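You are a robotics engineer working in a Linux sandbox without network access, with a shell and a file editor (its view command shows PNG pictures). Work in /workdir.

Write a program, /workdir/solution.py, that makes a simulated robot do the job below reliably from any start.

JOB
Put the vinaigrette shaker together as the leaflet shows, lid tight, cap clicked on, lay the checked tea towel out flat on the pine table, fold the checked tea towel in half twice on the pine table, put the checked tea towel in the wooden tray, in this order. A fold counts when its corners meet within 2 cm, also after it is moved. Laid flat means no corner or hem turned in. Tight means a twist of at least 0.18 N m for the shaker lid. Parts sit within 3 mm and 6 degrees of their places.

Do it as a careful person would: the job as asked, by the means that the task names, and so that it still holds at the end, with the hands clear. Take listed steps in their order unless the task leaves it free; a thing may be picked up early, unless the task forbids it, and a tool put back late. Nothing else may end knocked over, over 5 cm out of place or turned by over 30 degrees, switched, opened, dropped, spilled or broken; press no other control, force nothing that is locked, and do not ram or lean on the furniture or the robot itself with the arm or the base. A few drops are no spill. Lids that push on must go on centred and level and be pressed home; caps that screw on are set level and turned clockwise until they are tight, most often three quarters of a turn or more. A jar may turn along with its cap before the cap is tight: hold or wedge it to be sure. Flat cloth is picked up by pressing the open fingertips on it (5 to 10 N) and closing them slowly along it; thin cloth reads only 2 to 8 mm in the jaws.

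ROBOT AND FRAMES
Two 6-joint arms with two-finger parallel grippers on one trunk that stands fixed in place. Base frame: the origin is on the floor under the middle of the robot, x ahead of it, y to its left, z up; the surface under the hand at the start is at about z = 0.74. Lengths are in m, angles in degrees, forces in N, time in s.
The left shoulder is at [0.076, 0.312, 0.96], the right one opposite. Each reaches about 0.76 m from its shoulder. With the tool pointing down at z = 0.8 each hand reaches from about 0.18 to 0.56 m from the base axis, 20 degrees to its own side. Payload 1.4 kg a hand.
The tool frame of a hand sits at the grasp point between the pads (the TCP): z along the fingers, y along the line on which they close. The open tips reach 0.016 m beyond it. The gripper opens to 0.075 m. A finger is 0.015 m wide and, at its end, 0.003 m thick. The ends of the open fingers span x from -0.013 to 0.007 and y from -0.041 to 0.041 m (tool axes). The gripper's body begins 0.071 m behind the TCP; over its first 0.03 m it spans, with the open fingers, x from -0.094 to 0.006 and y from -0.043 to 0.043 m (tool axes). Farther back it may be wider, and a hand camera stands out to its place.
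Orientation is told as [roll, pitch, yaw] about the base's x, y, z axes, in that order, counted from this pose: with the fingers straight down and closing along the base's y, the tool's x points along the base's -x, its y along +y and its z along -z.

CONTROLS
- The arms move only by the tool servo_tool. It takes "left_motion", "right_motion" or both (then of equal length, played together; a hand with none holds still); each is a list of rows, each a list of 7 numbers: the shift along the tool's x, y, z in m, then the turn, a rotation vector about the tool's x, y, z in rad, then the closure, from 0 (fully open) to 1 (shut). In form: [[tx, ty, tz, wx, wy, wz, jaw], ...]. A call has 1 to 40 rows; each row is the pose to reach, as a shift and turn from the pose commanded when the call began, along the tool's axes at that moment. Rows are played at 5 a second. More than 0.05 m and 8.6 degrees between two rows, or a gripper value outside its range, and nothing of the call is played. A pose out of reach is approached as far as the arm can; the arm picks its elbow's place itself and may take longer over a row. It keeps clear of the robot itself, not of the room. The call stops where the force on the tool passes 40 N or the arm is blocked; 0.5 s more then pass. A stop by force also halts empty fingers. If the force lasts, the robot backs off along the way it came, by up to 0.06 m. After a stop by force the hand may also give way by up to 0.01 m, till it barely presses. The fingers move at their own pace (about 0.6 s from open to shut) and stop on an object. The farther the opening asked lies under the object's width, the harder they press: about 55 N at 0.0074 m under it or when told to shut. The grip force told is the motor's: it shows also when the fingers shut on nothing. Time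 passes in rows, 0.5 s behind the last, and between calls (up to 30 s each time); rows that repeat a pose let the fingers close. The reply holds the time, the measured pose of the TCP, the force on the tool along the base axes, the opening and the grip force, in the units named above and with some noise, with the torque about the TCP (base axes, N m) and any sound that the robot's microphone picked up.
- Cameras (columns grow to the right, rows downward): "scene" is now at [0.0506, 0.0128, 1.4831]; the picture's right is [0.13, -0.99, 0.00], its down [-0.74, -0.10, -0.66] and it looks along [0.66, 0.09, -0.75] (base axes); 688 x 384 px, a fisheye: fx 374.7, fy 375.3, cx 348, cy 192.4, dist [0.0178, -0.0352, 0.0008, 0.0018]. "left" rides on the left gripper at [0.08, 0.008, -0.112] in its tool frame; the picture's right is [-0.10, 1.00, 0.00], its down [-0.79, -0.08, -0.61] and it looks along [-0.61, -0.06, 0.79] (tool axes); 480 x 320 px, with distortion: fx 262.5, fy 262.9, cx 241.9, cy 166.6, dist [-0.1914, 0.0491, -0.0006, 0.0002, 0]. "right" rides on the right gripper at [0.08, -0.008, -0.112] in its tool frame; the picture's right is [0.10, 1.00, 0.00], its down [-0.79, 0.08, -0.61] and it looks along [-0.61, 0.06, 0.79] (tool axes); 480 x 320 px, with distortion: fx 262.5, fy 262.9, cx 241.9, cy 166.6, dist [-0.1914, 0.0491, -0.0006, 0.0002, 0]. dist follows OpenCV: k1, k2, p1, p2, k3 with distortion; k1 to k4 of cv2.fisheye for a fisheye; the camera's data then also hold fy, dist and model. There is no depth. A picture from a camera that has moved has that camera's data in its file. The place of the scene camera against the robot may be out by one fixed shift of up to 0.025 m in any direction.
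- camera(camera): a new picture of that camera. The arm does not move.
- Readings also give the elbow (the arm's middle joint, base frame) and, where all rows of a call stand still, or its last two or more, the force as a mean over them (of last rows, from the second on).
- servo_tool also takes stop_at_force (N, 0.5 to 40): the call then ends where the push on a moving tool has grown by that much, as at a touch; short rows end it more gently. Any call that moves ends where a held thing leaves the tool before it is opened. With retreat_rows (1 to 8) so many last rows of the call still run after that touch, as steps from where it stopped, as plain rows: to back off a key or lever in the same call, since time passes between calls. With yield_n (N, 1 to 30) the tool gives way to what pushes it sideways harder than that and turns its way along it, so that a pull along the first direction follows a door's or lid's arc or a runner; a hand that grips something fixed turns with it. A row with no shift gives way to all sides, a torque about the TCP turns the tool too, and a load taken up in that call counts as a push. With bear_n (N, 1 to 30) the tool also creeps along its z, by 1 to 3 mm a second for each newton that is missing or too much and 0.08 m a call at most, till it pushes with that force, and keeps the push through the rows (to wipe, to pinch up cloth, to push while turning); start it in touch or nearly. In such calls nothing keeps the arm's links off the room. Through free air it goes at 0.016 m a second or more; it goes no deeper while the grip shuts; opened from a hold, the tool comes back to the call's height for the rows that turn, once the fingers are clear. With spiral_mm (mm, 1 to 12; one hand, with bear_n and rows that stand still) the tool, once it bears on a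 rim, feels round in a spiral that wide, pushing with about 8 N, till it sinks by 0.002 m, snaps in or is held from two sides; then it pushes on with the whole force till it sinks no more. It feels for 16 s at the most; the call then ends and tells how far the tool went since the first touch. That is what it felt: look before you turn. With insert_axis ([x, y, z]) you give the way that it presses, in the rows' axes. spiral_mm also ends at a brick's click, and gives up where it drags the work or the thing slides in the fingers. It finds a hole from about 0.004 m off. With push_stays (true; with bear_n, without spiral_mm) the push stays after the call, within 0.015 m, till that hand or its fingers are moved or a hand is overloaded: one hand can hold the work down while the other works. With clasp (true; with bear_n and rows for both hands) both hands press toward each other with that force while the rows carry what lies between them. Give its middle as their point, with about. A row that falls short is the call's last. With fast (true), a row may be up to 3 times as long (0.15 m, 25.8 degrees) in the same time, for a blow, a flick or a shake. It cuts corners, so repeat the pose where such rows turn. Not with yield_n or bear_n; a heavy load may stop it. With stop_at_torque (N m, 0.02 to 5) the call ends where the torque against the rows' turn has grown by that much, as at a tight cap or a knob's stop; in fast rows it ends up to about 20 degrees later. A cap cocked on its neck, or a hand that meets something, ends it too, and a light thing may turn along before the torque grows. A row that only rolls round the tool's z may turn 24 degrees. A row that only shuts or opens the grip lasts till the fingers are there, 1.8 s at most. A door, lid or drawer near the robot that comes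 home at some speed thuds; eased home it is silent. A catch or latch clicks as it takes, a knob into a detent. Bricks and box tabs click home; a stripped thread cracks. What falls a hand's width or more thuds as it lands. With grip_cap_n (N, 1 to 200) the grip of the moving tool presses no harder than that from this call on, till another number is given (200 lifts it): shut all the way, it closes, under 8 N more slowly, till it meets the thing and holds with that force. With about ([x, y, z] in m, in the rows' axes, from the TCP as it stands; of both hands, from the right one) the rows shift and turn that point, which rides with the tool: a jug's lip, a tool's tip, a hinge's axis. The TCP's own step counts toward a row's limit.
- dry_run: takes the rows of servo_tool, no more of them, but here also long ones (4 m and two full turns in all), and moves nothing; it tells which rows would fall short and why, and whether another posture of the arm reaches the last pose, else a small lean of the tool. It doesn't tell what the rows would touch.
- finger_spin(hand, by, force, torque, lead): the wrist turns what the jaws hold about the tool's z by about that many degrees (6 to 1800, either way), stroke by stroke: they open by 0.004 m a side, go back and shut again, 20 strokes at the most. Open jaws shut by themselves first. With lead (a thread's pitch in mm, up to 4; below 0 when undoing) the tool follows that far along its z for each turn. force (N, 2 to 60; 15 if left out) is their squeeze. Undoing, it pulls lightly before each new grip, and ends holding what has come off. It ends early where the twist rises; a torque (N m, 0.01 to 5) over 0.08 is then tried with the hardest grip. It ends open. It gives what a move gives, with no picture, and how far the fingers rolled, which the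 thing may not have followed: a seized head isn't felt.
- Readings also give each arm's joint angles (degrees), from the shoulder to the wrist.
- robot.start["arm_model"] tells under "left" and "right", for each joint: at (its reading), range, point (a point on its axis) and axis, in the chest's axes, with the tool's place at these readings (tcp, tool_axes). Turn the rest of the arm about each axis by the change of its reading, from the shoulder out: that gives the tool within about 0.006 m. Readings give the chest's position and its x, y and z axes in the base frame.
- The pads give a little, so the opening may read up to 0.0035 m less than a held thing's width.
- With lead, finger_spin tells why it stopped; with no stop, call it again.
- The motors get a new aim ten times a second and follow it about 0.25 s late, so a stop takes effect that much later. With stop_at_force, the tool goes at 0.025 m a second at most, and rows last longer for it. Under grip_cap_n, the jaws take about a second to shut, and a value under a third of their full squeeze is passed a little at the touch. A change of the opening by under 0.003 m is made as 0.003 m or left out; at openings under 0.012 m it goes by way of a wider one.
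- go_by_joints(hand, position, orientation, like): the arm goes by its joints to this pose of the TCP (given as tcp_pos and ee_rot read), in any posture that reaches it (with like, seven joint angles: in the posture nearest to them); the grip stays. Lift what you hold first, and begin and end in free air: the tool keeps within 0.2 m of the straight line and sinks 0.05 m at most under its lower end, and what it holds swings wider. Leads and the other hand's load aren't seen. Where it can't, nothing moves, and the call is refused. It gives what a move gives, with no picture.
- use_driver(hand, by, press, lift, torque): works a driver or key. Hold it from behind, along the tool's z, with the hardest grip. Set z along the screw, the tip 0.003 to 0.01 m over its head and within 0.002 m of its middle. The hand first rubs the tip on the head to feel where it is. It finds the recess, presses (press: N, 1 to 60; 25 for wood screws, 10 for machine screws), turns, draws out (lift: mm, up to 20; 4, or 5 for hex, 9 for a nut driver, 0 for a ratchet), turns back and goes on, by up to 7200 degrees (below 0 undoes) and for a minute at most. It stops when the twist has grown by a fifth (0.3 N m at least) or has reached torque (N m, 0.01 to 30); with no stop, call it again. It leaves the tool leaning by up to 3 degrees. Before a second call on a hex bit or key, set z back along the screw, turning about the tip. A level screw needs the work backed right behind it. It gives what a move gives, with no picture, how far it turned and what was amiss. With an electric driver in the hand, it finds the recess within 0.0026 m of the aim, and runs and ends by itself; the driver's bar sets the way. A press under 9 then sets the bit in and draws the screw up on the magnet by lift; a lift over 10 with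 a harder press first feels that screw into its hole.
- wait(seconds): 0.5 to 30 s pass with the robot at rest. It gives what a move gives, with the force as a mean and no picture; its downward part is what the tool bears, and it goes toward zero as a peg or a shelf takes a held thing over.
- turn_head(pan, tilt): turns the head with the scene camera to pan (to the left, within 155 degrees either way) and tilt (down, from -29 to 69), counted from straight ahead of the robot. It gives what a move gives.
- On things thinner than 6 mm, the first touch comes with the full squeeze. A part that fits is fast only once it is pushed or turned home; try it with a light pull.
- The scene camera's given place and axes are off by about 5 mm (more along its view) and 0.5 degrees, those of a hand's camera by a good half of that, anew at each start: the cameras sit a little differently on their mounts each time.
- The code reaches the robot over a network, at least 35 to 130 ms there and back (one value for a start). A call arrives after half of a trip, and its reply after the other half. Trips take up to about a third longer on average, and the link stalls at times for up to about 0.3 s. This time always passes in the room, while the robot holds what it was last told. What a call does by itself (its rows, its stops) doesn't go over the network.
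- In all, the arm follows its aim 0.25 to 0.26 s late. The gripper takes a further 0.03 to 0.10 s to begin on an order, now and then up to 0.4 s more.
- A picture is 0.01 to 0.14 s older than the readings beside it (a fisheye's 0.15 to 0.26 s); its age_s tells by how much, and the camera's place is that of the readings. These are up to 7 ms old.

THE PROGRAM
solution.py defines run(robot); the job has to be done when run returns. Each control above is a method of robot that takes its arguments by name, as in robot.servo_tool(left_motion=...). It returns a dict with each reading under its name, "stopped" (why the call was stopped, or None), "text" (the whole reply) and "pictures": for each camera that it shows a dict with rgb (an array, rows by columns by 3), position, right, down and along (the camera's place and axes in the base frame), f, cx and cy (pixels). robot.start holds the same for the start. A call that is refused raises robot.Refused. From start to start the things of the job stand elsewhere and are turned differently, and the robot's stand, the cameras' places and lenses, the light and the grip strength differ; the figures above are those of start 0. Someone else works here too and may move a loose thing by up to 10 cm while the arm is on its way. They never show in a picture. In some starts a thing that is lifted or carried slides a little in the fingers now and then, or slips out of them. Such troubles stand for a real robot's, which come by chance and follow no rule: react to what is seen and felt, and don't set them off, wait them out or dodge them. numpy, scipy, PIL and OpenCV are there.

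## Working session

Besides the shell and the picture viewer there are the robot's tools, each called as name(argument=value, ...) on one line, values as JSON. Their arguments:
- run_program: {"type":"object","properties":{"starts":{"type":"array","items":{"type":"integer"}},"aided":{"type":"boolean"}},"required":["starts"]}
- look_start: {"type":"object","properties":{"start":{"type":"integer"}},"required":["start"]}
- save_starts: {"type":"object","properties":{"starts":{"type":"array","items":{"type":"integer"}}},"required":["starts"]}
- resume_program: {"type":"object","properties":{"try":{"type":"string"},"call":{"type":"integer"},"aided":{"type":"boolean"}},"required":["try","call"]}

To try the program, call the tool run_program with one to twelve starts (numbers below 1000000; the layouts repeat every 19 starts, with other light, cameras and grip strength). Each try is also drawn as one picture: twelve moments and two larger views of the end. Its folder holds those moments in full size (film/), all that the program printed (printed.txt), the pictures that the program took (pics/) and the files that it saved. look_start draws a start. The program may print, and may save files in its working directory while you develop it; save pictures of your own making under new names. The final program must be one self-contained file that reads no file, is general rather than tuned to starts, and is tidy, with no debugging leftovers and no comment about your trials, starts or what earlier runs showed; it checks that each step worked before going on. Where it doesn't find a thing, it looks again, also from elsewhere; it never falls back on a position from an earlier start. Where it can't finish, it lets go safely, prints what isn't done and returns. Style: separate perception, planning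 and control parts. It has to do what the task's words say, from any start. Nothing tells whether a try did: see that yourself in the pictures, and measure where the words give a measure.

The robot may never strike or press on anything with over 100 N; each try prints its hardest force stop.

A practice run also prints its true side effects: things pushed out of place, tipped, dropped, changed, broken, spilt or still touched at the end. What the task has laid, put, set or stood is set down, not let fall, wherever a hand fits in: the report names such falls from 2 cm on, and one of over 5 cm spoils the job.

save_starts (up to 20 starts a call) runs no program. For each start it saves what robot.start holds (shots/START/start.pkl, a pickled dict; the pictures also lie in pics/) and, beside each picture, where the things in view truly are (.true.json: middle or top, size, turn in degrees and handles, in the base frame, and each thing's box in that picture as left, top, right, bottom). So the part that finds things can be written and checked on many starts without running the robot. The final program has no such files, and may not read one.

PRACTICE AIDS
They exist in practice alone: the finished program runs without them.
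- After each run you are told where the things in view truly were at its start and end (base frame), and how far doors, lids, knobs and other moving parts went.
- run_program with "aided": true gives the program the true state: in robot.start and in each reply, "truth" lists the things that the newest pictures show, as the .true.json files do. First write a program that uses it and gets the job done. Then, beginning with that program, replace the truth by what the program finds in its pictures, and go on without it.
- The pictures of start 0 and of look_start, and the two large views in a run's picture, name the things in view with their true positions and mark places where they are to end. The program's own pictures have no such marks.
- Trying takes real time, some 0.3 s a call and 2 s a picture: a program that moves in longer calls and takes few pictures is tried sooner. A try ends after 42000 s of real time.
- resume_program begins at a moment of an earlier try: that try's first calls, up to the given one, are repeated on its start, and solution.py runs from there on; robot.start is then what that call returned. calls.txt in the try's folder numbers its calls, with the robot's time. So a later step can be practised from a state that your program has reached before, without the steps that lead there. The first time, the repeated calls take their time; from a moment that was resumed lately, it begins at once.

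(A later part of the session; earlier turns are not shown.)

```bash
cd /workdir/dev; cat src/62_folds.py src/64_stow.py src/70_run.py; sed -n 85,125p src/40_control.py
```

```text
class FirstFold(ClothHandler):
    """Halves the towel by lifting it along its middle, so that both halves hang, and laying it down again."""

    PULL, GAP, SLANT = 2.5, 0.043, -6

    def take_middle(self, sheet, arm):
        """Pinches the middle of a long hem, and again if that leaves one half of it longer."""
        aside = 0
        for leeway in (0.007, 0.008, 0.012):
            inwards, sags = self.press_ridges(sheet, {arm: Ridge(vec(-arm.side * sheet.size[0] / 2, aside), 90 - 90 * arm.side)}, self.GAP)
            pressing = {arm: arm.target.raised(-0.004)}
            self.pinch(inwards, sags)
            imbalance = sheet.imbalance(self.glance(arm, fingertips(arm)), fingertips(arm))
            trace("balance", arm.name, mm(imbalance), arm.opening, level=0)  #DBG
            if abs(imbalance) < leeway and arm.opening < 0.006:
                return
            self.press(pressing, 7)
            self.smooth_out({arm: arm.target}, self.GAP)
            aside += 0.3 * imbalance
        raise Trouble("the towel is not to be taken at its middle")

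    def lift(self, height):
        starts = {arm: station_of(arm) for arm in self.rig.arms}
        across = unit(at_height(starts[self.rig.left].point - starts[self.rig.right].point, 0))
        for level, pace in ((0.03, 0.008), (height, 0.02)):
            self.carry({arm: [replace(start, point=at_height(start.point, TABLE + level + self.grips[arm].sag))]
                        for arm, start in starts.items()}, pace, hold=0, push={arm: across * arm.side * self.PULL for arm in starts})

    def lay(self, span, drop):
        """Lays both hanging halves out sideways. The fingers point back at them, which makes up for the bend that the layers go through."""
        crease, along = plan_crease(self.layout, self.folding.sense), self.folding.way(self.SLANT, 90)
        stations = laying(drop, 0.09, 0.015)
        outward = {arm: -arm.side * heading(self.SLANT) for arm in self.rig.arms}
        leans = {self.rig.left: -40 * along, self.rig.right: 12 * heading(self.SLANT) - 25 * along}
        ways = {arm: [self.grips[arm].station(crease + way * span / 2 + along * ahead + UP * height, bearing(-way), leans[arm])
                      for ahead, height in stations] for arm, way in outward.items()}
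        push = {arm: way * self.PULL for arm, way in outward.items()}
        self.carry({arm: way[:1] for arm, way in ways.items()}, 0.02, hold=5, push=push)
        spy("hanging")  #DBG
        self.carry({arm: way[1:] for arm, way in ways.items()}, 0.012, push=push)
        spy("down"); trace("lay1", fold_truth(0, True))  #DBG

    def leave_crease(self):
        """Lets go of the crease and wipes it over."""
        arms, wipe = self.rig.arms, self.folding.way(self.SLANT, 90) * 0.05
        self.rig.relax(*arms)
        self.grips.clear()
        self.work_jaws({arm: arm.target for arm in arms}, 0.02, rows=4)
        self.carry({arm: [replace(station_of(arm), point=station_of(arm).point + wipe)] for arm in arms}, 0.012)
        self.release(*arms, gap=0.02)
        park(self.rig)

    def fold(self, sheet):
        """Folds the flat sheet and returns the halved one."""
        for arm in self.rig.arms:
            self.take_middle(sheet, arm)
        span, drop = norm((fingertips(self.rig.left) - fingertips(self.rig.right))[:2]), sheet.half(1) - 0.022
        self.lift(drop + 0.045)
        self.lay(span, drop)
        self.leave_crease()
        return self.checked(0, HALVED, "the corners of the first fold do not meet")


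class SecondFold(ClothHandler):
    """Halves the towel again: hangs it by its near end, lays the far end down and brings the held end over it.

    A pinch from above would shift the two loose layers against each other, so the hand on their side, the `scooper`,
    takes them by their faces. The `pincher` takes the end of the first crease.
    """

    RUCK, BITE, FLAP, NEAREST = 0.115, 0.01, 0.02, 0.24
    GATHERS, SCOOP_GAP = (0.02, 0.016, 0.016), 0.034
    PINCH_GAP, PINCHED, PINCH_INSET = 0.04, 0.044, 0.014
    PULL, TILT, RISE, DRAG, SETTLING = 2, 0.013, 0.018, 0.007, vec(0.002, 0.001)

    def __init__(self, rig, layout, parts, folding):
        super().__init__(rig, layout, parts, folding)
        self.pincher, self.scooper = rig.arms[::folding.sense]
        self.spots, self.tilt = {}, self.TILT

    def raise_ruck(self, sheet, gather):
        """Gathers a ruck across the sheet, near its end and with room beside it. Returns the place of its mouth, if it opens."""
        arm, sense, (along, across, _) = self.scooper, self.folding.sense, self.folding.axes(sheet.yaw).T
        ahead, aside = self.RUCK - sheet.size[0] / 2, sense * sheet.size[1] / 2
        self.press_ridges(sheet, {arm: Ridge(vec(ahead, -aside), 90 * sense, 0.025, 13, 6),
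                                  self.pincher: Ridge(vec(ahead, aside), -90 * sense, 0.016, 10)}, 0.074)
        loose, creased = (sheet.corner(-1, side).tip for side in (-sense, sense))
        shift = vec(np.clip(0.23 - min(loose[0], creased[0]), 0.006, 0.03),
                    sense * max(sense * (hems_limit(self.layout, sense) - loose[1]), 0), 0)
        self.work_jaws({each: each.target.shifted(shift) for each in self.rig.arms}, 0.074 - gather, rows=4 + round(norm(shift) / 0.008))
        guess = at_height(fingertips(arm) - across * 0.025, TABLE)
        self.rig.straight({arm: arm.pose.raised(0.008)}, pace=0.006, hold=0)
        self.rig.straight({arm: arm.target.shifted(UP * 0.028 - across * 0.02)}, pace=0.012, hold=3, gap=WIDEST)
        return find_mouth(self.rig.look(arm), guess, along, across)

    def flap(self, yaw):
        """How far the corner that the scooper has reached under stands out from its fingertips: along the hems and across."""
        tips = fingertips(self.scooper)
        cloth = self.glance(self.scooper, tips)
        corner = cloth.tip_toward(self.folding.way(yaw, 205), tips, 0.1)
        if corner is None:
            raise Trouble("the towel is not where it was")
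        trace("flap", mm(cloth.raised(corner.tip, tips[2] - 0.004) - tips), near_truth(tips, 0.1))  #DBG
        return (tips - cloth.raised(corner.tip, tips[2] - 0.004)) @ self.folding.axes(yaw)[:, :2]

    def reach_under(self, mouth, yaw):
        """Slides a fingertip over the table into the ruck, aslant so that it does not dig in. Returns how high the table read."""
        arm, (along, across, _) = self.scooper, self.folding.axes(yaw).T
        start = scooping(mouth + along * 0.006 - across * 0.012, yaw, self.SCOOP_GAP, self.folding.sense)
        self.rig.straight({arm: start.shifted(UP * 0.03 - across * 0.01)}, hold=0)
        sag = self.press_on({arm: start}, self.SCOOP_GAP, 4.5, 0.003)[arm]
        astray = (arm.pose.p - start.p) @ along
        trace("landed", mm(arm.pose.p - start.p), arm.force)  #DBG
        spy("mouth", arm)  #DBG
        way = self.folding.way(yaw, 118 + np.clip(astray / 0.0003, -12, 18))
        for step, push in ((0, 0.8 * way - 2 * UP), (0.027, 1.5 * (way - UP))):
            self.rig.straight({arm: arm.pose.shifted(way * step / (way @ across))}, pace=0.005, least=2, push={arm: push},
                              free=False, stop_at_force=15)
            trace("skim", mm(arm.pose.p - start.p), arm.force)  #DBG
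        spy("in", arm)  #DBG
        return sag

    def run_to_corners(self, mouth, sag, yaw):
        """Runs the finger along under the hems to their corners, and shuts the hand."""
        arm, sense, axes = self.scooper, self.folding.sense, self.folding.axes(yaw)
        places = mouth + UP * sag + np.array([(-0.016, 0.021, 0.002), (0.045 - self.RUCK, 0.023, 0.005)]) @ axes.T
        self.rig.straight({arm: scooping(places[0], yaw, self.SCOOP_GAP, sense)}, pace=0.005, hold=0, free=False)
        self.rig.straight({arm: scooping(places[1], yaw, 0.018, sense)}, pace=0.005, gap=0.018, hold=3)
        for _ in range(3):
            if (rest := min(self.flap(yaw)[0] - self.FLAP, arm.target.p[0] - self.NEAREST)) < 0.005:
                break
            self.rig.straight({arm: arm.target.shifted(axes @ (-1, 0.1, 0) * min(rest, 0.025))}, pace=0.005, hold=3)
        self.work_jaws({arm: arm.target.shifted(-sense * arm.target.R[:, 1] * 0.004)}, 0, rows=4)
        self.grips[arm] = Grip(station_of(arm), yaw, sag)

    def holds_both(self, yaw):
        """Lifts the corners a little, and tells whether no layer stays behind on the table."""
        arm, pose = self.scooper, self.scooper.target
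        self.rig.straight({arm: pose.shifted(self.folding.axes(yaw) @ (0.015, 0.01, 0.04))}, pace=0.01, hold=3)
        behind = self.flap(yaw)[1]
        trace("both?", mm(behind), arm.opening, mm(np.sort(C()[:, 2] - TABLE)))  #DBG
        self.rig.straight({arm: pose}, pace=0.01)
        return behind < 0.028

    def slip_out(self, yaw):
        arm = self.scooper
        self.grips.pop(arm, None)
        self.work_jaws({arm: arm.target.raised(0.003)}, 0.014, rows=3)
        self.rig.straight({arm: arm.target.shifted(self.folding.axes(yaw) @ (0, -0.04, 0.009))}, pace=0.006, hold=0)

    def pinch_crease(self, corner, yaw, deeper=0.0):
        """Takes the near end of the first crease; after a miss, farther in. Returns by how much."""
        arm, inside = self.pincher, self.folding.axes(yaw) @ (self.PINCHED - self.PINCH_GAP / 2 + deeper, -self.PINCH_INSET, 0)
        pose = plan_ridge(arm, corner + inside, yaw - 90 * self.folding.sense, self.room, self.PINCH_GAP, 10, 22)
        if pose is None:
            raise Trouble("the towel's edge is out of reach")
        self.rig.straight({arm: overhead(arm, pose, pose.p[2] + 0.065)}, hold=3, gap=WIDEST)
        seen = self.glance(arm, corner).corner_toward(self.folding.way(yaw, 135), corner, 0.06)
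        if seen is None:
            raise Trouble("the towel is not where it was")
        sags = self.press_on({arm: pose.shifted(seen.tip - corner)}, self.PINCH_GAP, 10)
        self.level([arm], self.PINCH_GAP)
        try:
            self.pinch({arm: yaw}, sags)
        except Dropped:
            if deeper > 0.01 or self.scooper.opening < self.EMPTY:
                raise
            del self.grips[arm]
            self.rig.straight({arm: arm.target.raised(0.025)}, pace=0.012, hold=0)
            return self.pinch_crease(seen.tip, yaw, deeper + 0.006)
        return deeper

    def sweep(self, corner, yaw, way, pace, hold=3):
        """Takes the held edge along a way of (distance from a corner, height, slope at which the cloth leaves it).

        While the cloth hangs, the pincher is higher by the `tilt`, which sets the slant of the crease.
        If the edge turns out too taut, that hand keeps closer from then on.
        """
        (along, across, _), leftward = self.folding.axes(yaw).T, heading(yaw + 90)
        ways = {arm: [] for arm in self.rig.arms}
        for (ahead, height, slope), arm in itertools.product(way, ways):
            inward = rotation(leftward * slope) @ along
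            point = corner + along * ahead + UP * height + inward * self.spots[arm][0] + across * self.spots[arm][1]
            station = self.grips[arm].station(point + UP * self.tilt * slope / 90 * (arm is self.pincher), yaw)
            hanging = Station(station.point, yaw - 90 * self.folding.sense, self.folding.way(yaw, 85) * 70)
            ways[arm].append(station.toward(hanging, slope / 90 * (arm is self.scooper)))
        self.carry(ways, pace, hold=hold, push={arm: leftward * arm.side * self.PULL for arm in ways})
        tension = (self.scooper.force - self.pincher.force) @ across / 2
        self.spots[self.pincher] -= vec(0, np.clip(0.005 * (tension - self.PULL - 1), 0, 0.015))
        trace("tension", round(tension, 1), mm(self.spots[self.pincher]), mm((fingertips(self.pincher) - fingertips(self.scooper)) @ across))  #DBG

    def lay_lower_half(self, rise):
        """Hangs the towel and lays its far end out. Returns the corner of its loose hems and the bearing of these."""
        sense = self.folding.sense
        place = plan_corners(self.layout, sense)
        for _ in range(3):
            self.sweep(place, 0, [(-0.04, 0.385, 90)], 0.025, hold=5)
            spy("hanging"); trace("hangs", *uv(0))  #DBG
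            self.sweep(place, 0, laying_half(rise), 0.016)
            cloth = self.survey()
            ends = [cloth.corner_toward(heading(sense * way)) for way in (135, -135)]
            trace("lower", [(e.sound, round(e.angle), mm(e.tip - place), near_truth(e.tip)) for e in ends if e])  #DBG
            if all(end and end.sound for end in ends) and abs(norm(ends[0].tip - ends[1].tip) - USUAL_TOWEL[1] / 2) < 0.02:
                return ends[1].tip, bearing(ends[0].tip - ends[1].tip) - 90 * sense
        raise Untidy("the towel's far end does not lie down flat")

    def lay_upper_half(self, corner, yaw, rise):
        """Lays the held end on the other. Returns the two lower corners, and how far the held ones are from where they should be."""
        arm, axes, way = self.scooper, self.folding.axes(yaw), folding_over(rise, self.SETTLING[0] - self.DRAG)
        for leeway in (0.004, 0.008, math.inf):
            self.sweep(corner, yaw, way, 0.012)
            held = fingertips(arm) - axes @ vec(self.spots[arm], 0)
            lower = self.glance(arm, held).step(held, yaw, self.folding.sense)
            miss = ((held - lower.mean(0)) @ axes)[:2] - self.SETTLING
            trace("over", terse(mm((rise, self.tilt)), mm(miss), mm((lower[1] - lower[0]) @ axes)[:2], "drag", mm((lower.mean(0) - corner) @ axes)[:2]), fold_truth(yaw), level=0); keep("over", held, yaw)  #DBG
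            if abs(miss[0]) < leeway:
                break
            corner, way = corner - axes[:, 0] * np.clip(miss[0], -0.018, 0.018), way[-2:]
        return lower, miss

    def double_over(self, corner, yaw):
        """Folds the held towel, and again with the crease elsewhere if the corners miss. Returns the lower ones and their hems' bearing."""
        rise, self.tilt = self.RISE, self.TILT
        for leeway in (0.011, 0.013, 0.016, math.inf):
            self.sweep(corner, yaw, [(0, 0.06, 25), (0.04, 0.16, 90), (0.04, 0.27, 90)], 0.02, hold=0)
            corner, yaw = self.lay_lower_half(rise)
            lower, miss = self.lay_upper_half(corner, yaw, rise)
            if norm(self.folding.axes(yaw) @ vec(miss, 0) + lower.mean(0) - lower).max() < leeway:
                break
            rise, self.tilt = rise + np.clip(0.7 * miss[0], -0.012, 0.016), self.tilt + np.clip(0.6 * miss[1], -0.008, 0.008)
        return lower, yaw

    def leave_end(self, yaw):
        """The scooper slips out sideways, and the pincher opens toward the edge, so that its ridge unfolds."""
        self.rig.relax(*self.rig.arms)
        self.grips.clear()
        self.slip_out(yaw)
        self.work_jaws({self.pincher: self.pincher.target.shifted(-heading(yaw) * self.PINCH_GAP / 2)}, self.PINCH_GAP, rows=6)
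        self.release(*self.rig.arms, gap=self.PINCH_GAP)
        park(self.rig)

    def take_corners(self, sheet, mouth):
        """Scoops up the two near corners, by way of a ruck's mouth. Tells whether the hand has both."""
        self.run_to_corners(mouth, self.reach_under(mouth, sheet.yaw), sheet.yaw)
        self.rig.relax(self.pincher)
        self.rig.straight({self.pincher: self.pincher.target.raised(0.04)}, pace=0.012, hold=0)
        if self.scooper.opening > self.EMPTY:
            self.spots = {self.scooper: (self.flap(sheet.yaw)[0], self.BITE),
                          self.pincher: vec(self.PINCHED, 2 * sheet.half(1) - self.PINCH_INSET)}
            if self.holds_both(sheet.yaw):
                return True
        self.slip_out(sheet.yaw)
        return False

    def take_end(self, sheet):
        """Takes the near end with both hands. Returns the place of its loose corners and the bearing of their hems."""
        arm = self.pincher
        for gather in self.GATHERS:
            mouth, axes = self.raise_ruck(sheet, gather), self.folding.axes(sheet.yaw)
            if mouth is not None and self.take_corners(sheet, mouth):
                corner = at_height(fingertips(arm), TABLE) + axes @ vec(0.015 - self.RUCK, 0.016, 0)
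                self.spots[arm][0] += self.pinch_crease(corner, sheet.yaw)
                mark(f"held{ncall()}", self); keep("spots", list(self.spots.values()), sheet.yaw)  #DBG
                return at_height(fingertips(arm), TABLE) - axes @ vec(self.PINCH_GAP / 2, self.spots[arm][1], 0), sheet.yaw
            trace("TROUBLE not both", mouth is None, level=0)  #DBG
            self.rig.relax(arm)
            self.release(*self.rig.arms, gap=WIDEST)
            park(self.rig)
            sheet = self.checked(0, HALVED, "the first fold has come apart")
        raise Untidy("the towel's corners are not to be taken together")

    def fold(self, sheet):
        """Folds the halved sheet and returns the quartered one, with its axis running from the corners to the new crease."""
        lower, yaw = self.double_over(*self.take_end(sheet))
        self.leave_end(yaw)
        sheet = self.checked(yaw, QUARTERED, "the second fold is askew")
        self.check_corners(sheet, "the corners of the second fold do not meet", lower)
        return sheet


class Slider(ClothHandler):
    """Slides flat things over the table."""

    def slide(self, start, goal, thickness=0.0):
        """Presses on a flat thing and slides it from one Slab to another. The hand aims beyond that, as it trails under the friction."""
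        goal = replace(goal, centre=goal.centre + 0.009 * unit(goal.centre - start.centre))
        arm, poses = plan_slide(self.rig.arms, start, goal, thickness, self.room)
        self.rig.follow({arm: [overhead(arm, poses[0]), poses[0].raised(0.025)]}, gap=0.008)
        self.press({arm: poses[0]}, 8)
        for first in (1, 3, 5):
            push = arm.load + UP * np.clip(0.6 * (arm.force[2] - 7), -3, 3)
            self.rig.follow({arm: [pose.raised(0.004) for pose in poses[first:first + 2]]}, pace=0.012, push={arm: push}, free=False)
            trace("slid", arm.force, mm(arm.pose.p - arm.target.p)); spy("sliding"); trace("sl", fold_truth(start.yaw + wrap(goal.yaw - start.yaw) * (first + 1) / 6))  #DBG
        self.rig.relax(arm)
        self.release(arm, gap=0.008)
        park(self.rig, arm)

    def move_board(self, goal, within):
        """Slides the board till it lies within so much of a Slab."""
        for last in (False, False, False, True):
            board = find_board(self.rig.look())
            if board is None:
                raise Trouble("the board is not to be seen")
            self.layout.arrange(board, self.layout.tray)
            turn = wrap(goal.yaw - board.yaw, 180)
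            trace("board", mm(board.centre - goal.centre), round(turn), level=0)  #DBG
            if norm(board.centre - goal.centre) < within and abs(turn) < 15:
                return
            if last:
                raise Trouble("the board does not slide into place")
            self.slide(board, replace(goal, yaw=board.yaw + turn), BOARD_HEIGHT)


class Stower(Slider):
    """Moves the folded towel into the tray without letting it hang. The sheet's axis runs from its corners to its crease."""

    ROOM, NEAREST, LIFT = 0.12, 0.295, 0.05

    @staticmethod
    def scoop(sheet):
        """The pose from which a finger slides under the middle of the crease."""
        return scooping(sheet.at(sheet.size[0] / 2 - 0.01, 0) + heading(sheet.yaw + 25) * 0.025, sheet.yaw + 90, 0.04)

    def square_up(self, sheet):
        """Brings the towel to lie beside the tray, with its crease toward it. It is turned on a wide arc, so that it is never pushed."""
        self.layout.follow_tray(self.rig.look())
        right, tray = self.rig.right, self.layout.tray
        for room in self.ROOM + np.arange(0, 0.06, 0.01):
            x, y, _ = tray.at(0, TRAY_SIZE[1] / 2 + room + sheet.half(0))
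            place = Slab(vec(max(x, self.NEAREST), y), tray.yaw - 90, QUARTERED)
            if right.margin(self.scoop(place)) > 22:
                break
        for leeway in (1, 1, 1, 1.3, 1.6, 2):
            now, reached = Slab(sheet.at(0, 0)[:2], sheet.yaw, QUARTERED), right.margin(self.scoop(sheet)) > 7
            trace("square", mm(now.centre - place.centre), round(place.yaw - now.yaw), fold_truth(sheet.yaw))  #DBG
            if max(abs(place.yaw - now.yaw) / 9, norm(place.centre - now.centre) / 0.022) < leeway and reached:
                return sheet
            self.slide(now, replace(place, centre=vec(self.NEAREST, y)) if abs(place.yaw - now.yaw) > 55 else place)
            sheet = self.measure(0.25 * now.yaw + 0.75 * place.yaw)
        raise Trouble("the folded towel does not slide into place")

    def take_crease(self, sheet):
        """Slides a finger under the middle of the crease and shuts the hand. Returns how deep, or 0 unless it holds all layers."""
        right, way, start = self.rig.right, heading(sheet.yaw + 205), self.scoop(sheet)
        self.rig.travel(right, start.raised(0.04), hold=0)
        sag = self.press_on({right: start}, 0.04, 4.5, 0.005)[right]
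        spy("edge", right)  #DBG
        for step, push in ((0, 0.8 * way - 2 * UP), (0.03, 1.5 * (way - UP))):
            self.rig.straight({right: right.pose.shifted(way * step)}, pace=0.005, least=2, push={right: push},
                              free=False, stop_at_force=15)
        spy("under", right); trace("under", mm((start.p - right.pose.p) @ heading(sheet.yaw) - 0.013), fold_truth(sheet.yaw), mm(C().mean(0)))  #DBG
        bite = np.clip((start.p - right.pose.p) @ heading(sheet.yaw) - 0.004, 0.008, 0.025)
        self.rig.straight({right: right.pose.raised(0.003)}, least=2, free=False)
        self.work_jaws({right: right.target.shifted(-right.target.R[:, 1] * 0.01)}, 0, rows=4)
        self.grips[right] = Grip(station_of(right), sheet.yaw + 180, sag)
        spy("shut", right); trace("shut", right.opening, fold_truth(sheet.yaw), level=0)  #DBG
        return bite if right.opening > 0.002 else 0

    def leave_crease(self):
        right = self.rig.right
        self.grips.clear()
        self.work_jaws({right: right.target}, 0.022, rows=4)
        self.rig.straight({right: reachable(right, right.target.backed(0.035))}, pace=0.006, hold=0)
        self.release(right, gap=0.022)
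        park(self.rig, right)

    def draw_in(self, bite):
        """Draws the towel low over the tray's wall."""
        right, tray, wall = self.rig.right, self.layout.tray, TRAY_SIZE[1] / 2
        way = [(wall + self.ROOM - 0.01, 0.028), (wall + 0.07, self.LIFT), (wall, self.LIFT), (0.05, self.LIFT), (0, 0.9 * self.LIFT),
               (bite + 0.026 - wall, 0.03)]
        self.carry({right: [self.grips[right].station(tray.at(0.005, across, TABLE + height), tray.yaw + 90, heading(tray.yaw - 90) * 10)
                            for across, height in way]}, 0.01)

    def stow(self, sheet):
        for _ in range(3):
            sheet = self.square_up(sheet)
            mark(f"turned{ncall()}", self)  #DBG
            if bite := self.take_crease(sheet):
                break
            self.leave_crease()
            sheet = Sheet(self.survey(), sheet.yaw)
        else:
            raise Trouble("the folded towel is not to be taken by its crease")
        self.draw_in(bite)
        self.leave_crease()
        sheet = self.checked(self.layout.tray.yaw - 90, QUARTERED, "the folds have come apart on the way into the tray")
        contour = sheet.cloth.contour[sheet.cloth.shows(sheet.cloth.contour)]
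        outline = np.array([sheet.cloth.raised(vec(point, TABLE), TABLE + TRAY_HEIGHT) for point in contour])
        trace("in tray", mm(self.layout.tray.distance(outline).max()), level=0)  #DBG
        if self.layout.tray.distance(outline).max() > 0.008:
            raise Untidy("the towel hangs over the tray's wall")
        self.check_corners(sheet, "the corners have parted on the way into the tray")


def repeated(rig, step, recover, tries):
    """Does a step, and after a setback recovers and begins it again."""
    while tries and rig.has_time(-700):
        try:
            return step()
        except SETBACKS as trouble:
            report(trouble)
            recover()
            tries -= 1
    raise GaveUp("a step keeps failing")


def towel_stages(rig, layout, parts):
    """Lays out, folds and stows the towel, all over again if a fold turns out untidy."""
    slider, aside = Slider(rig, layout, parts.values()), plan_clearing(layout, layout.board, parts[SHAKER])
    for attempt in itertools.count():
        yield STAGES[1]
        with contextlib.suppress(GaveUp):
            repeated(rig, lambda: slider.move_board(aside, 0.04 if attempt else 0.015), slider.free_hands, 1)
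        sheet = Spreader(rig, layout, parts.values()).spread(anew=attempt > 0)
        first, second, stower = (kind(rig, layout, parts.values(), sheet.folding()) for kind in (FirstFold, SecondFold, Stower))
        set_layers()  #DBG
        trace("flat", round(rig.time), first.folding.sense, LAYERS[0], terse(mm(C()[:, 2] - TABLE), *sides()[1:8:2]), level=0)  #DBG
        with contextlib.suppress(*SETBACKS):
            yield STAGES[2]
            sheet = second.persist(second.fold, first.persist(first.fold, sheet, OPEN), HALVED)
            yield STAGES[3]
            stower.persist(stower.stow, sheet, QUARTERED)
            break


def stages(rig):
    """Does the job, and yields the name of each stage as it is begun."""
    yield STAGES[0]
    layout, views = repeated(rig, lambda: calibrate(rig), lambda: withdraw(rig), 3)
    shaker = ShakerJob(rig, layout, views)
    PARTS[0] = shaker.parts  #DBG
    for step in shaker.steps():
        checkpoint(step.__name__, rig, (layout, shaker.parts))  #DBG
        repeated(rig, step, shaker.free_hands, 12)
    withdraw(rig)
    rig.look(); trace("shaker", round(rig.time), truths("lid", "cap"), level=0); shaker.parts.setdefault(SHAKER, standing(SHAKER, vec(0.4, 0.6, TABLE)))  #DBG
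    slider, home = Slider(rig, layout, shaker.parts.values()), layout.board
    yield from towel_stages(rig, layout, shaker.parts)
    yield STAGES[4]
    repeated(rig, lambda: slider.move_board(home, 0.02), slider.free_hands, 3)


STAGES = ("put the shaker together", "lay the towel out flat", "fold the towel twice", "put the towel in the tray",
          "slide the board back to its place")


def run(robot):
    rig, stage = Rig(robot), STAGES[0]
    try:
        for stage in stages(rig):
            print(f"At {rig.time:.0f} s: {stage}.")
    except GaveUp as reason:
        print(f"Stopped, as {reason}. Not done: {'; '.join(STAGES[STAGES.index(stage):])}.")
    else:
        print("The job is done.")
    finally:
        withdraw(rig)
class Step:
    """One row for one arm: joint angles, the opening, and the force that the tool pushes with."""
    q: np.ndarray
    gap: float
    push: np.ndarray


class Rig:
    """Moves the arms to true poses and takes pictures with true camera poses."""

    ROW_SHIFT, ROW_TURN = 0.048, 8.3
    PATIENCE = 4300

    def __init__(self, robot):
        self.robot = robot
        self.left, self.right = self.arms = Arm("left", robot.start), Arm("right", robot.start)
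        self.scene_error = np.zeros(6)
        self.sounds, self.time = [], 0.0
        RIG[0] = self  #DBG

    def other(self, arm):
        return self.left if arm is self.right else self.right

    def call(self, name, **arguments):
        try:
            reply = getattr(self.robot, name)(**arguments)
        except self.robot.Refused as refusal:
            raise Trouble(f"a call was refused: {refusal}") from refusal
        self.time = reply["time"]
        for arm in self.arms:
            arm.read(reply)
        self.sounds += [line for line in reply["text"].splitlines() if line.startswith("heard")]
        return reply

    def has_time(self, seconds=0):
        return self.time + seconds < self.PATIENCE

    def look(self, arm=None):
        """A picture by this arm's camera, or by the scene camera."""
        name = arm.name if arm else "scene"
        picture = self.robot.camera(camera=name)["pictures"][name]
```

```bash
cd /workdir/dev; cat src/26_cloth.py; ls -t | head -30; ls -t /workdir | head; grep -n "has_time\|in_time\|time_for" -r src
```

```text
CLOTH = Grid((0.15, 0.72), (-0.76, 0.5), 0.002)
CLOTH_LEVEL = TABLE + 0.002
CHECK, MARGINS = 0.04, vec(0.0145, 0.0255)
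OPEN, HALVED, QUARTERED = (0.361, 0.5), (0.363, 0.249), (0.183, 0.253)


@dataclass
class Corner:
    """A corner of the cloth's outline: its tip, its bisector and the angle between its sides.

    It is `sound` if it lies flat and the stripes run along its sides, so that it is one of the towel's own.
    """
    tip: np.ndarray
    inward: np.ndarray
    angle: float = 180
    sound: bool = False


def contour_of(mask, grid):
    """The outline of a mask, anticlockwise, with a point every millimetre."""
    contours, _ = cv2.findContours(mask.astype(np.uint8), cv2.RETR_EXTERNAL, cv2.CHAIN_APPROX_NONE)
    if not contours or cv2.contourArea(max(contours, key=len)) * grid.cell ** 2 < 4e-4:
        return np.zeros((0, 2))
    points = ndimage.gaussian_filter1d(grid.place(max(contours, key=len)[:, 0, ::-1]), 1.2, axis=0, mode="wrap")
    points = np.vstack([points, points[:1]])
    marks = np.r_[0, np.cumsum(norm(np.diff(points, axis=0)))]
    points = np.array([np.interp(np.arange(0, marks[-1], 0.001), marks, column) for column in points.T]).T
    return points if cross2(points, np.roll(points, -1, 0)).sum() > 0 else points[::-1]


def line_through(points):
    """A point on the line that fits the points best, and its direction from first to last."""
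    way = np.linalg.svd(points - points.mean(0), full_matrices=False)[2][0]
    return points.mean(0), way * np.sign(way @ (points[-1] - points[0]))


def corners_of(contour, reach=35, bluntest=130):
    """The jutting corners of a contour, judged by `reach` millimetres of each side."""
    if len(contour) < 3 * reach:
        return []
    back, ahead = (unit(np.roll(contour, shift, 0) - contour) for shift in (reach, -reach))
    angles = np.degrees(np.arctan2(cross2(ahead, back), (ahead * back).sum(1))) % 360
    corners = []
    for index in np.flatnonzero((angles == ndimage.minimum_filter1d(angles, reach + 1, mode="wrap")) & (angles < bluntest)):
        (a, u), (b, v) = (line_through(contour.take(index + way * np.arange(6, reach + 1), 0, mode="wrap"))
                          for way in (1, -1))
        tip = a + u * cross2(b - a, v) / max(cross2(u, v), 1e-6)
        if norm(tip - contour[index]) > 0.008:
            tip, u, v = contour[index], ahead[index], back[index]
        corners.append(Corner(vec(tip, TABLE), vec(unit(u + v), 0), angle_between(u, v)))
    return corners


def checks_in(red, mask, grid):
    """The middles of the red squares in which the towel's stripes cross."""
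    red = ndimage.gaussian_filter(red, 0.0028 / grid.cell)
    peaks = np.argwhere((red == ndimage.maximum_filter(red, round(0.016 / grid.cell) | 1)) & mask & (red > 0.2))
    peaks = peaks[((peaks > 0) & (peaks < np.array(red.shape) - 1)).all(1)]
    if not len(peaks):
        return np.zeros((0, 2))
    peaks = peaks[red[tuple(peaks.T)] > 0.62 * np.percentile(red[tuple(peaks.T)], 80)]
    middle = red[tuple(peaks.T)]
    sides = np.array([[red[tuple((peaks + way * step).T)] for step in np.eye(2, dtype=int)] for way in (-1, 1)])
    return grid.place(peaks + ((sides[1] - sides[0]) / np.maximum(4 * middle - 2 * sides.sum(0), 1e-6)).T)


class Weave:
    """A run of checks that belong to one unbroken piece of the cloth, grown from one of them.

    `weft` holds their places on the cloth itself and `points` those on the table.
    """

    def __init__(self, checks, seed, yaw, slack=0.007):
        self.weft, self.points = np.zeros((0, 2)), np.zeros((0, 2))
        if not len(checks):
            return
        tree, self.axes = cKDTree(checks), np.array([heading(yaw)[:2], heading(yaw + 90)[:2]])
        taken = {(0, 0): tree.query(seed[:2])[1]}
        while len(taken) > len(self.points):
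            self.weft, self.points = CHECK * np.array(list(taken)), checks[list(taken.values())]
            for cell in sorted({(i + a, j + b) for i, j in taken for a, b in ((1, 0), (-1, 0), (0, 1), (0, -1))} - set(taken)):
                miss, index = tree.query(self.place(CHECK * vec(cell)))
                if miss < slack and index not in taken.values():
                    taken[cell] = index

    def _near(self, spot):
        """The affine map from the cloth to the table that holds about a spot on the cloth."""
        offsets = self.weft - spot
        weights = 1 / (1 + (norm(offsets) / 0.05) ** 4)
        design = np.c_[offsets, np.ones(len(offsets))]
        stiff = np.diag([1, 1, 0]) * 2e-4 * weights.max()
        return np.linalg.solve(design.T * weights @ design + stiff,
                               design.T * weights @ self.points + stiff[:, :2] @ self.axes)

    def place(self, spot):
        """Where a spot of the cloth lies on the table."""
        return self._near(spot)[2]

    def spot(self, place):
        """Which spot of the cloth lies at a place on the table."""
        spot = self.weft[np.argmin(norm(self.points - place[:2]))]
        for _ in range(2):
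            local = self._near(spot)
            spot = spot + np.linalg.solve(local[:2].T, place[:2] - local[2])
        return spot


class Cloth:
    """The towel as one view shows it, taken to lie on the table."""

    def __init__(self, view, layout, grid=CLOTH):
        colours = Colours(view)
        self.grid, self.eye, self.mask = grid, view.pose.p, layout.towel(view, grid)
        self.contour = contour_of(self.mask, grid)
        self.checks = checks_in(view.from_above(colours.red, grid, CLOTH_LEVEL), self.mask, grid)
        shown = view.from_above((~colours.dark).astype(np.float32), grid) > 0.9
        shown[[0, -1]] = shown[:, [0, -1]] = False
        self.shown = grown(shown, -round(0.006 / grid.cell))
        self.corners = [replace(corner, sound=self._sound(corner)) for corner in corners_of(self.contour)
                        if self.shows(corner.tip[None])[0]]

    def _sound(self, corner):
        near, yaw = self.checks[norm(self.checks - (corner.tip + corner.inward * 0.045)[:2]) < 0.065], bearing(corner.inward) + 45
        return (abs(corner.angle - 92) < 25 and len(Weave(near, corner.tip + corner.inward * 0.035, yaw).points) > 3
                and abs(weave_yaw(near, yaw) - yaw) < 14)

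    def run_to(self, corner):
        """The unbroken run of checks that ends at a corner."""
        return Weave(self.checks, corner.tip + corner.inward * 0.035, bearing(corner.inward) + 45)

    def shows(self, points):
        """Which of the points are in the picture and not behind a gripper."""
        return ndimage.map_coordinates(self.shown, self.grid.cells(points).T, order=0)

    def raised(self, point, z):
        """Where that which shows at a point of the table is if it has this height."""
        return point + (self.eye - point) * (z - point[2]) / (self.eye[2] - point[2])

    def corner_near(self, guess, within):
        """The corner that is most like an expected one, or None."""
        return best((norm(corner.tip - guess.tip) + angle_between(corner.inward, guess.inward) / 3000, corner)
                    for corner in self.corners
                    if norm(corner.tip - guess.tip) < within and angle_between(corner.inward, guess.inward) < 60)

    def edge_offset(self, start, along, outward, span, within=0.02):
        """How far the outline lies outward of an expected edge, over a span of its length; or None."""
        offsets = self.contour - start[:2]
        course = unit(np.roll(self.contour, -5, 0) - np.roll(self.contour, 5, 0))
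        on_edge = (abs(offsets @ along[:2] - np.mean(span)) < np.ptp(span) / 2) & (abs(offsets @ outward[:2]) < within)
        on_edge &= (cross2(outward, course) > 0.85) & self.shows(self.contour)
        return np.median(offsets[on_edge] @ outward[:2]) if on_edge.sum() > 8 else None

    def tip_toward(self, way, near=None, within=1.0):
        """The part of the outline that juts out farthest this way, or None."""
        points = self.contour if near is None else self.contour[norm(self.contour - near[:2]) < within]
        if not len(points):
            return None
        tip = vec(points[np.argmax(points @ way[:2])], TABLE)
        cells = self.grid.points(TABLE)[self.mask]
        return Corner(tip, unit(cells[norm(cells - tip) < 0.035].mean(0) - tip))

    def corner_toward(self, way, near=None, within=1.0):
        """The corner that points this way; failing that the outline's blunt tip; or None."""
        tip = self.tip_toward(way, near, within)
        return tip and (self.corner_near(Corner(tip.tip, -way), 0.03) or tip)

    def step(self, near, yaw, sense, within=0.06):
        """The outermost corners of layers whose hems run from about a point at the bearing `yaw` and a quarter turn on in this sense."""
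        tips = [self.tip_toward(heading(yaw - sense * way), near, within) for way in (114, 156)]
        if None in tips:
            raise Trouble("the towel is not where it was")
        return np.array([tip.tip for tip in tips])

    def own_corner(self, outermost, yaw, folding):
        """The corner of the top one of such layers, from its checks."""
        weaves = [Weave(self.checks, seed, weave_yaw(self.checks, yaw), 0.009) for seed in self.checks]
        weave, flip = best((-len(weave.points), weave) for weave in weaves if len(weave.points) > 1), vec(1, folding.sense)
        if weave is None:
            raise Trouble("the towel's checks do not show")
        spot = np.min([flip * weave.spot(tip) for tip in outermost], axis=0) + 0.012
        return vec(weave.place(flip * (spot + wrap(folding.phase - spot, CHECK))), TABLE)

    def tuck(self, held, balls):
        """How far the free end of the towel, laid down by two `held` corners, is turned in, as far as the arms' `balls` let it show."""
        middle, hull = self.checks.mean(0), ConvexHull(self.contour).equations
        weave = Weave(self.checks, middle, weave_yaw(self.checks, bearing(middle - np.mean(held, 0)[:2])))
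        rays = unit(np.insert(self.contour, 2, TABLE, axis=1) - self.eye)
        usable = (norm(np.cross(np.array(balls) - self.eye, rays[:, None, None])) > Chain.RADII + 0.008).all((1, 2))
        usable &= (self.contour @ hull[:, :2].T + hull[:, 2]).max(1) > -0.005
        start = np.mean([weave.spot(point) for point in held], 0)
        along, aside = np.array([weave.spot(point) for point in self.contour[usable][::3]]).reshape(-1, 2).T
        end = along > max(along.max(initial=0) - 0.1, start[0] + 0.2)
        if not end.any():
            return math.inf
        hem = max(np.percentile(along[end], 85) - 0.0045, start[0] + 0.29)
        hem += ((MARGINS - hem) % CHECK).min()
        return np.minimum(hem - along, 0.241 - abs(aside - CHECK * round(start[1] / CHECK)))[end].max()

    def top(self):
        """The largest run of checks, which is that of the layer on top."""
        weaves, seeds = [Weave(self.checks[:0], None, 0)], self.checks
        while len(seeds) > 3 and len(weaves) < 9:
            seed = seeds[np.argmin(norm(seeds - seeds.mean(0)))]
            weaves.append(Weave(self.checks, seed, weave_yaw(self.checks[norm(self.checks - seed) < 0.065], 0), 0.005))
            seeds = seeds[cKDTree(weaves[-1].points).query(seeds)[0] > 0]
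        return max(weaves, key=lambda weave: len(weave.points))


def weave_yaw(checks, about):
    """The bearing of the stripes that run nearest to the bearing `about`."""
    pairs = cKDTree(checks).query_pairs(1.15 * CHECK, output_type="ndarray")
    steps = (checks[pairs[:, 1]] - checks[pairs[:, 0]]) @ (1, 1j)
    return about + wrap(np.angle((steps ** 4).sum(), deg=True) / 4 - about, 90)


@dataclass
class Folding:
    """Which way the towel is folded. With the `sense` 1 its near right corner ends on top, with -1 the near left one.

    `phase` tells where that corner lies among the checks.
    """
    sense: int
    phase: np.ndarray

    def way(self, yaw, turn):
        """The direction at a turn from a bearing, counted in this sense."""
        return heading(yaw + self.sense * turn)

    def axes(self, yaw):
        """The directions, as columns, from that corner along its short hem, along its long one, and up."""
        return rotation(UP * yaw) * (1, self.sense, 1)


class Sheet:
    """Cloth that lies as a rectangle, open or folded, measured on the weave of its top layer."""

    CORNERS = tuple(itertools.product((-1, 1), repeat=2))

    def __init__(self, cloth, yaw):
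        if len(cloth.checks) < 9:
            raise Trouble("the towel's checks do not show")
        self.cloth, self.yaw = cloth, weave_yaw(cloth.checks, yaw)
        self.weave = Weave(cloth.checks, cloth.checks.mean(0), self.yaw)
        rim = np.array([self.weave.spot(point) for point in cloth.contour[::3]])
        low, high = np.percentile(rim, (4, 96), axis=0)
        shares = (2 * rim - low - high) / (high - low)
        low, high = np.array([[np.median(rim[side * shares[:, axis] >= abs(shares).max(1), axis]) for axis in (0, 1)]
                              for side in (-1, 1)])
        self.middle, self.size = (low + high) / 2, high - low
        self.rim = rim - self.middle

    def folding(self):
        """The Folding for the open towel. The corners of one diagonal curl easily, and are not to end underneath.

        The stripes' margins tell which diagonal that is.
        """
        sense = 1 if wrap(self.middle[0] - self.size[0] / 2, CHECK) * wrap(self.middle[1], CHECK) > 0 else -1
        return Folding(sense, (self.middle * (1, sense) - self.size / 2) % CHECK)

    def at(self, along, across):
        """Where the spot lies that is so far from the middle, along the stripes of `yaw` and to their left."""
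        return vec(self.weave.place(self.middle + (along, across)), TABLE)

    def half(self, axis):
        """Half of the sheet's true length along one of its axes."""
        end = np.eye(2)[axis] * self.size / 2
        return norm(self.at(*end) - self.at(*-end)) / 2

    def corner(self, along, across):
        """The corner that lies to these sides, 1 or -1, of the middle."""
        return Corner(self.at(*self.size / 2 * (along, across)), -heading(self.yaw + bearing((along, across))), 90, True)

    def sides(self):
        """How long the shorter of the two sides along each axis is."""
        tips = np.array([[self.corner(along, across).tip for across in (-1, 1)] for along in (-1, 1)])
        return vec(*(norm(np.diff(tips, axis=axis)).min() for axis in (0, 1)))

    def extents(self):
        """The outline's size along both axes, once at each end. Layers that are shifted or askew change it."""
        extents = np.zeros((2, 2))
        for end, axis in np.ndindex(2, 2):
            inside = self.size[1 - axis] / 2 + (2 * end - 1) * self.rim[:, 1 - axis]
            edges = self.rim[(inside > 0.015) & (inside < 0.06), axis]
            extents[end, axis] = np.median(edges[edges >= edges.mean()]) - np.median(edges[edges <= edges.mean()])
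        return extents

    def imbalance(self, cloth, ridge):
        """How much more of a hem lies to the left of a ridge than to its right, by the checks beside it in a close view."""
        inside, aside = rotation(-UP * self.yaw)[:2, :2] @ (cloth.checks - ridge[:2]).T
        phases = np.exp(2j * np.pi * (aside + self.middle[1]) / CHECK)
        left, right = (phases[(abs(side * aside - 0.057) < 0.023) & (abs(inside) < 0.03)].sum() for side in (1, -1))
        return np.angle(left * right) / (2 * np.pi) * CHECK if left and right else 0.0

    def bluntness(self, sides):
        """How far the outline falls short of the corner that lies to these sides."""
        return norm(self.rim - self.size / 2 * sides).min()

    def raggedness(self):
        """How far the outline falls short of the rectangle at most, at a side or at a corner."""
        return max(-(abs(self.rim) - self.size / 2).max(1).min(), *map(self.bluntness, self.CORNERS))

    def seen_again(self, spot, cloth):
        """Where a spot, counted from the middle, lies in a closer view of the cloth; None if that view differs."""
        if len(cloth.checks) < 4:
            return None
        misses, matches = cKDTree(cloth.checks).query(self.weave.points)
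        anchor = np.argmin(norm(self.weave.points - self.at(*spot)[:2]) + 2 * misses)
        weave = Weave(cloth.checks, cloth.checks[matches[anchor]], self.yaw)
        if len(weave.points) < 4 or misses[anchor] > 0.024:
            return None
        return vec(weave.place(self.middle + spot - self.weave.weft[anchor]), TABLE)


def find_mouth(view, guess, along, across):
    """Where a ruck opens in a hem, seen from outside; None if it does not open. `across` leads from the hem into the cloth."""
    places, depths, colours = np.arange(-0.034, 0.034, 0.001), np.arange(-0.02, 0.03, 0.0005), Colours(view)
    pixels = view.project(guess + places[:, None, None] * along + depths[:, None] * across)
    edge = depths[np.argmax((sample(colours.cloth, pixels) > 0.45) | (sample(colours.red, pixels) > 0.25), axis=1)]
    hem = np.linspace(np.median(edge[:5]), np.median(edge[-5:]), len(edge))
    depth = ndimage.median_filter(edge - hem, 3)
    notch = np.maximum(depth - depth.max() + 0.0025, 0)
    trace("mouth", mm(depth)[::2], mm(hem.mean()), mm(np.average(places, weights=notch))); keep("mouth", guess, along, across)  #DBG
    return guess + along * np.average(places, weights=notch) + across * np.average(hem, weights=notch) if depth.max() > 0.003 else None


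def patch(point, reach=0.1):
    return Grid((point[0] - reach, point[0] + reach), (point[1] - reach, point[1] + reach), 0.001)
w9.py
solution_145.py
src_bak_145
g11.py
src
g15.py
e9.py
a16.py
w8.py
w7.py
a15.py
w6.py
src_bak_144
g6.py
g14.py
fake.py
g13.py
dbg.py
g12.py
src_bak_141
a14.py
a13.py
w5.py
a12.py
k7.py
z6.py
k6.py
src_bak_140
k5.py
k4.py
dev
runs
solution.py
view
shots
pics
start0
src/70_run.py:5:    while tries and rig.has_time(-700):
src/60_towel.py:33:        if fault > (1 if self.rig.has_time(1800) else 1.2 if self.rig.has_time(600) else 3):
src/60_towel.py:538:            if not self.rig.has_time(-100 if sheet else 0):
src/40_control.py:119:    def has_time(self, seconds=0):
```

```bash
cd /workdir/dev; sed -n 1,110p src/60_towel.py; sed -n 515,556p src/60_towel.py; cat w9.py; ls -t ../runs | head -14
```

```text
def fingertips(arm):
    return arm.pose.to_base(TIPS)


def reachable(arm, pose):
    """The pose, leant about the fingertips into the arm's reach; failing that, the one that the arm has."""
    return leant_into_reach(arm, pose, 2, pose.to_base(TIPS)) or arm.target


class ClothHandler:
    """Pinches, carries and lets go of cloth."""

    EMPTY = 0.0003

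    def __init__(self, rig, layout, parts, folding=None):
        self.rig, self.layout, self.folding = rig, layout, folding
        self.room = Room(layout, parts, heap=False)
        self.grips, self.yaw = {}, 0.0

    def survey(self):
        return Cloth(self.rig.look(), self.layout)

    def measure(self, yaw):
        """The towel as a Sheet whose axis has about this bearing."""
        sheet = Sheet(self.survey(), yaw)
        self.yaw = sheet.yaw
        return sheet

    def judge(self, fault, complaint):
        """A fault of over 1 has the towel laid out anew; as time runs short, it takes a greater one."""
        if fault > (1 if self.rig.has_time(1800) else 1.2 if self.rig.has_time(600) else 3):
            raise Untidy(complaint)
        if fault > 1:
            print(f"It may be that {complaint}.")

    def checked(self, yaw, size, complaint):
        """The towel as a Sheet, if its outline has this size and so shows that the layers lie on one another."""
        sheet, leeway = self.measure(yaw), 3 if size == QUARTERED else 1.2
        trace("checked", round(self.rig.time), terse(mm(sheet.extents().T), mm(sheet.raggedness()), round(sheet.yaw)), fold_truth(sheet.yaw, size is HALVED), level=0)  #DBG
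        self.judge(max(abs(sheet.extents() - size).max() / 0.011, sheet.raggedness() / 0.024) / leeway, complaint)
        return sheet

    def check_corners(self, sheet, complaint, hidden=()):
        """Looks at the quartered sheet's corners from close by. Those of the lower layers may be known from before they were `hidden`."""
        sense = self.folding.sense
        corner = sheet.corner(-1, -sense).tip
        arm = self.rig.left if corner[1] > -0.02 else self.rig.right
        self.rig.travel(arm, plan_look(arm, corner, sheet.yaw + 45 * sense, self.room), hold=3, gap=WIDEST)
        cloth = self.glance(arm, corner)
        self.rig.travel(arm, parking(arm), pace=0.04)
        step = cloth.step(corner, sheet.yaw, sense, 0.04)
        corners = np.array([*step, cloth.own_corner(step, sheet.yaw, self.folding), *hidden])
        gaps = norm(corners[:, None] - corners[:3]) - 0.004 * (np.arange(len(corners)) > 2)[:, None]
        trace("corners", terse(mm((corners - C()[LAYERS[0]])[:, :2] @ rotation(UP * sheet.yaw)[:2, :2]), mm(gaps.max())), level=0); keep("corners", corner, sheet.yaw, self.folding, hidden)  #DBG
        print(f"The four corners lie within {1000 * gaps.max():.0f} mm of one another.")
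        self.judge(gaps.max() / 0.017, complaint)

    def persist(self, work, sheet, size):
        """Does a work on a sheet of this size, and begins it again after a trouble that has left the sheet as it was."""
        self.yaw = sheet.yaw
        for last in (False, False, True):
            mark(f"{type(self).__name__}{ncall()}", self)  #DBG
            try:
                return work(sheet)
            except SETBACKS as trouble:
                report(trouble)
                self.free_hands()
                if last or isinstance(trouble, Untidy):
                    raise Untidy(str(trouble)) from trouble
            sheet = self.checked(self.yaw, size, "the towel has been disturbed")

    def glance(self, arm, point):
        return Cloth(self.rig.look(arm), self.layout, patch(point))

    def hover(self, poses):
        """Brings the open hands over {arm: Pose}, to where their cameras have a good view."""
        self.rig.follow({arm: [overhead(arm, pose.shifted(vec(0, 0.06 * arm.side, 0))), hovering(arm, pose)]
                         for arm, pose in poses.items()}, hold=3, gap=WIDEST, grip_cap_n=200)

    def press(self, poses, force):
        """Sets the fingertips down at {arm: Pose}. Returns how far over these they came to rest."""
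        pushes, low = dict.fromkeys(poses, 0.0), {arm: pose.raised(0.004) for arm, pose in poses.items()}
        self.rig.straight(low, pace=0.006, free=False)
        for _ in range(7):
            light = [arm for arm in poses if arm.force[2] < force - 2]
            if not light:
                break
            for arm in light:
                pushes[arm] += min(force - arm.force[2], 4 if arm.force[2] < 3 else 7)
            self.rig.follow({arm: [low[arm]] for arm in light}, least=2, push={arm: -UP * pushes[arm] for arm in light}, free=False)
        trace("pressed", [(mm(a.pose.p - p.p), round(a.force[2], 1)) for a, p in poses.items()])  #DBG
        return {arm: arm.pose.p[2] - pose.p[2] for arm, pose in poses.items()}

    def press_on(self, poses, gap, force, within=0.0025):
        """The same for open hands that hover, and are first brought to within so much of their places."""
        high = {arm: pose.raised(0.02) for arm, pose in poses.items()}
        self.rig.straight(high, pace=0.015, gap=gap)
        self.rig.settle(high, within=within, tries=4)
        return self.press(poses, force)

    def level(self, arms, gap):
        """Tips the pressing hands till both fingers of each bear."""
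        bounds, last = {arm: [-math.inf, math.inf] for arm in arms}, dict.fromkeys(arms, 0)
        log = {arm: [] for arm in arms}  #DBG
        for _ in range(9):
            goals = {}
            for arm in arms:
                axes, roll = arm.pose.R, math.degrees(arm.pose.R[2, 1])
        return sheet if full and abs(sheet.yaw) < 16 and sheet.raggedness() < 0.04 else None

    def in_place(self, sheet):
        return -0.013 < sheet.at(0, 0)[0] - self.place.centre[0] < 0.022 and abs(sheet.yaw) < 10

    def next_touch(self, sheet, touches):
        """What may bring the sheet to lie flat in its place, after these touches have not; or None."""
        if len(touches) >= self.TOUCHES:
            return None
        if not self.in_place(sheet):
            return None if touches[-2:] == [self.draw_into_place] * 2 else self.draw_into_place
        return None if touches[-1:] == [self.brush] else self.brush if touches[-1:] == [self.smooth] else self.smooth

    def spread(self, anew):
        """Lays the towel out till it lies flat, and returns it as a Sheet. If `anew`, it is laid even if it lies flat already."""
        side, passes, setbacks, touches = self.BACK, 0, 0, [None] * self.TOUCHES * anew
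        while True:
            cloth = self.survey()
            trace("laid", 0, towel_truth()); mark(f"laid{ncall()}", self)  #DBG
            sheet = self.full_sheet(cloth)
            if sheet and self.in_place(sheet) and touches[-1:] in ([self.smooth], [self.brush]) and sheet.raggedness() < 0.014:
                print(f"The towel lies flat: its outline is within {1000 * sheet.raggedness():.0f} mm of a rectangle.")
                return sheet
            if not self.rig.has_time(-100 if sheet else 0):
                raise GaveUp("the towel does not come to lie flat")
            try:
                if touch := sheet and self.next_touch(sheet, touches):
                    touches.append(touch)
                    touch(sheet)
                else:
                    touches = []
                    if passes < (4 if sheet else 3) and (side := self.lay_again(cloth, -side)):
                        passes += 1
                    else:
                        side, passes = self.BACK, 0
                        self.open_out(cloth, setbacks // 2 % 4)
                park(self.rig)
                setbacks = 0
            except SETBACKS as trouble:
                report(trouble)
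                side, passes, setbacks = -side, passes + 1, setbacks + 1
                self.free_hands()
import glob,cv2,mont,numpy as np,os
ims=[]
for s in (306,307,308,304):
    fs=sorted(glob.glob(f'/workdir/runs/145_start{s}/pics/*.png'),key=lambda f:int(os.path.basename(f).split('_')[0]))
    hs=[f for f in fs if 'scene' not in f][-3:]
    for f in hs:
        im=cv2.imread(f)[...,::-1].astype(np.float32); im=np.ascontiguousarray(np.clip(im*235/np.percentile(im,99),0,255).astype(np.uint8)[20:260,70:430]); im=cv2.resize(im,None,fx=1.45,fy=1.45,interpolation=cv2.INTER_CUBIC)
        cv2.putText(im,f'{s} {os.path.basename(f)[:-4]}',(4,20),0,0.6,(0,0,255),2); ims.append(im)
mont.mont(ims,'/workdir/view/a.png',3,1.0)
145_start320
145_start308
145_start307
145_start306
145_start317
145_start311
145_start321
145_start304
145_start316
145_start312
145_start309
145_start319
144_start286
144_start279
```

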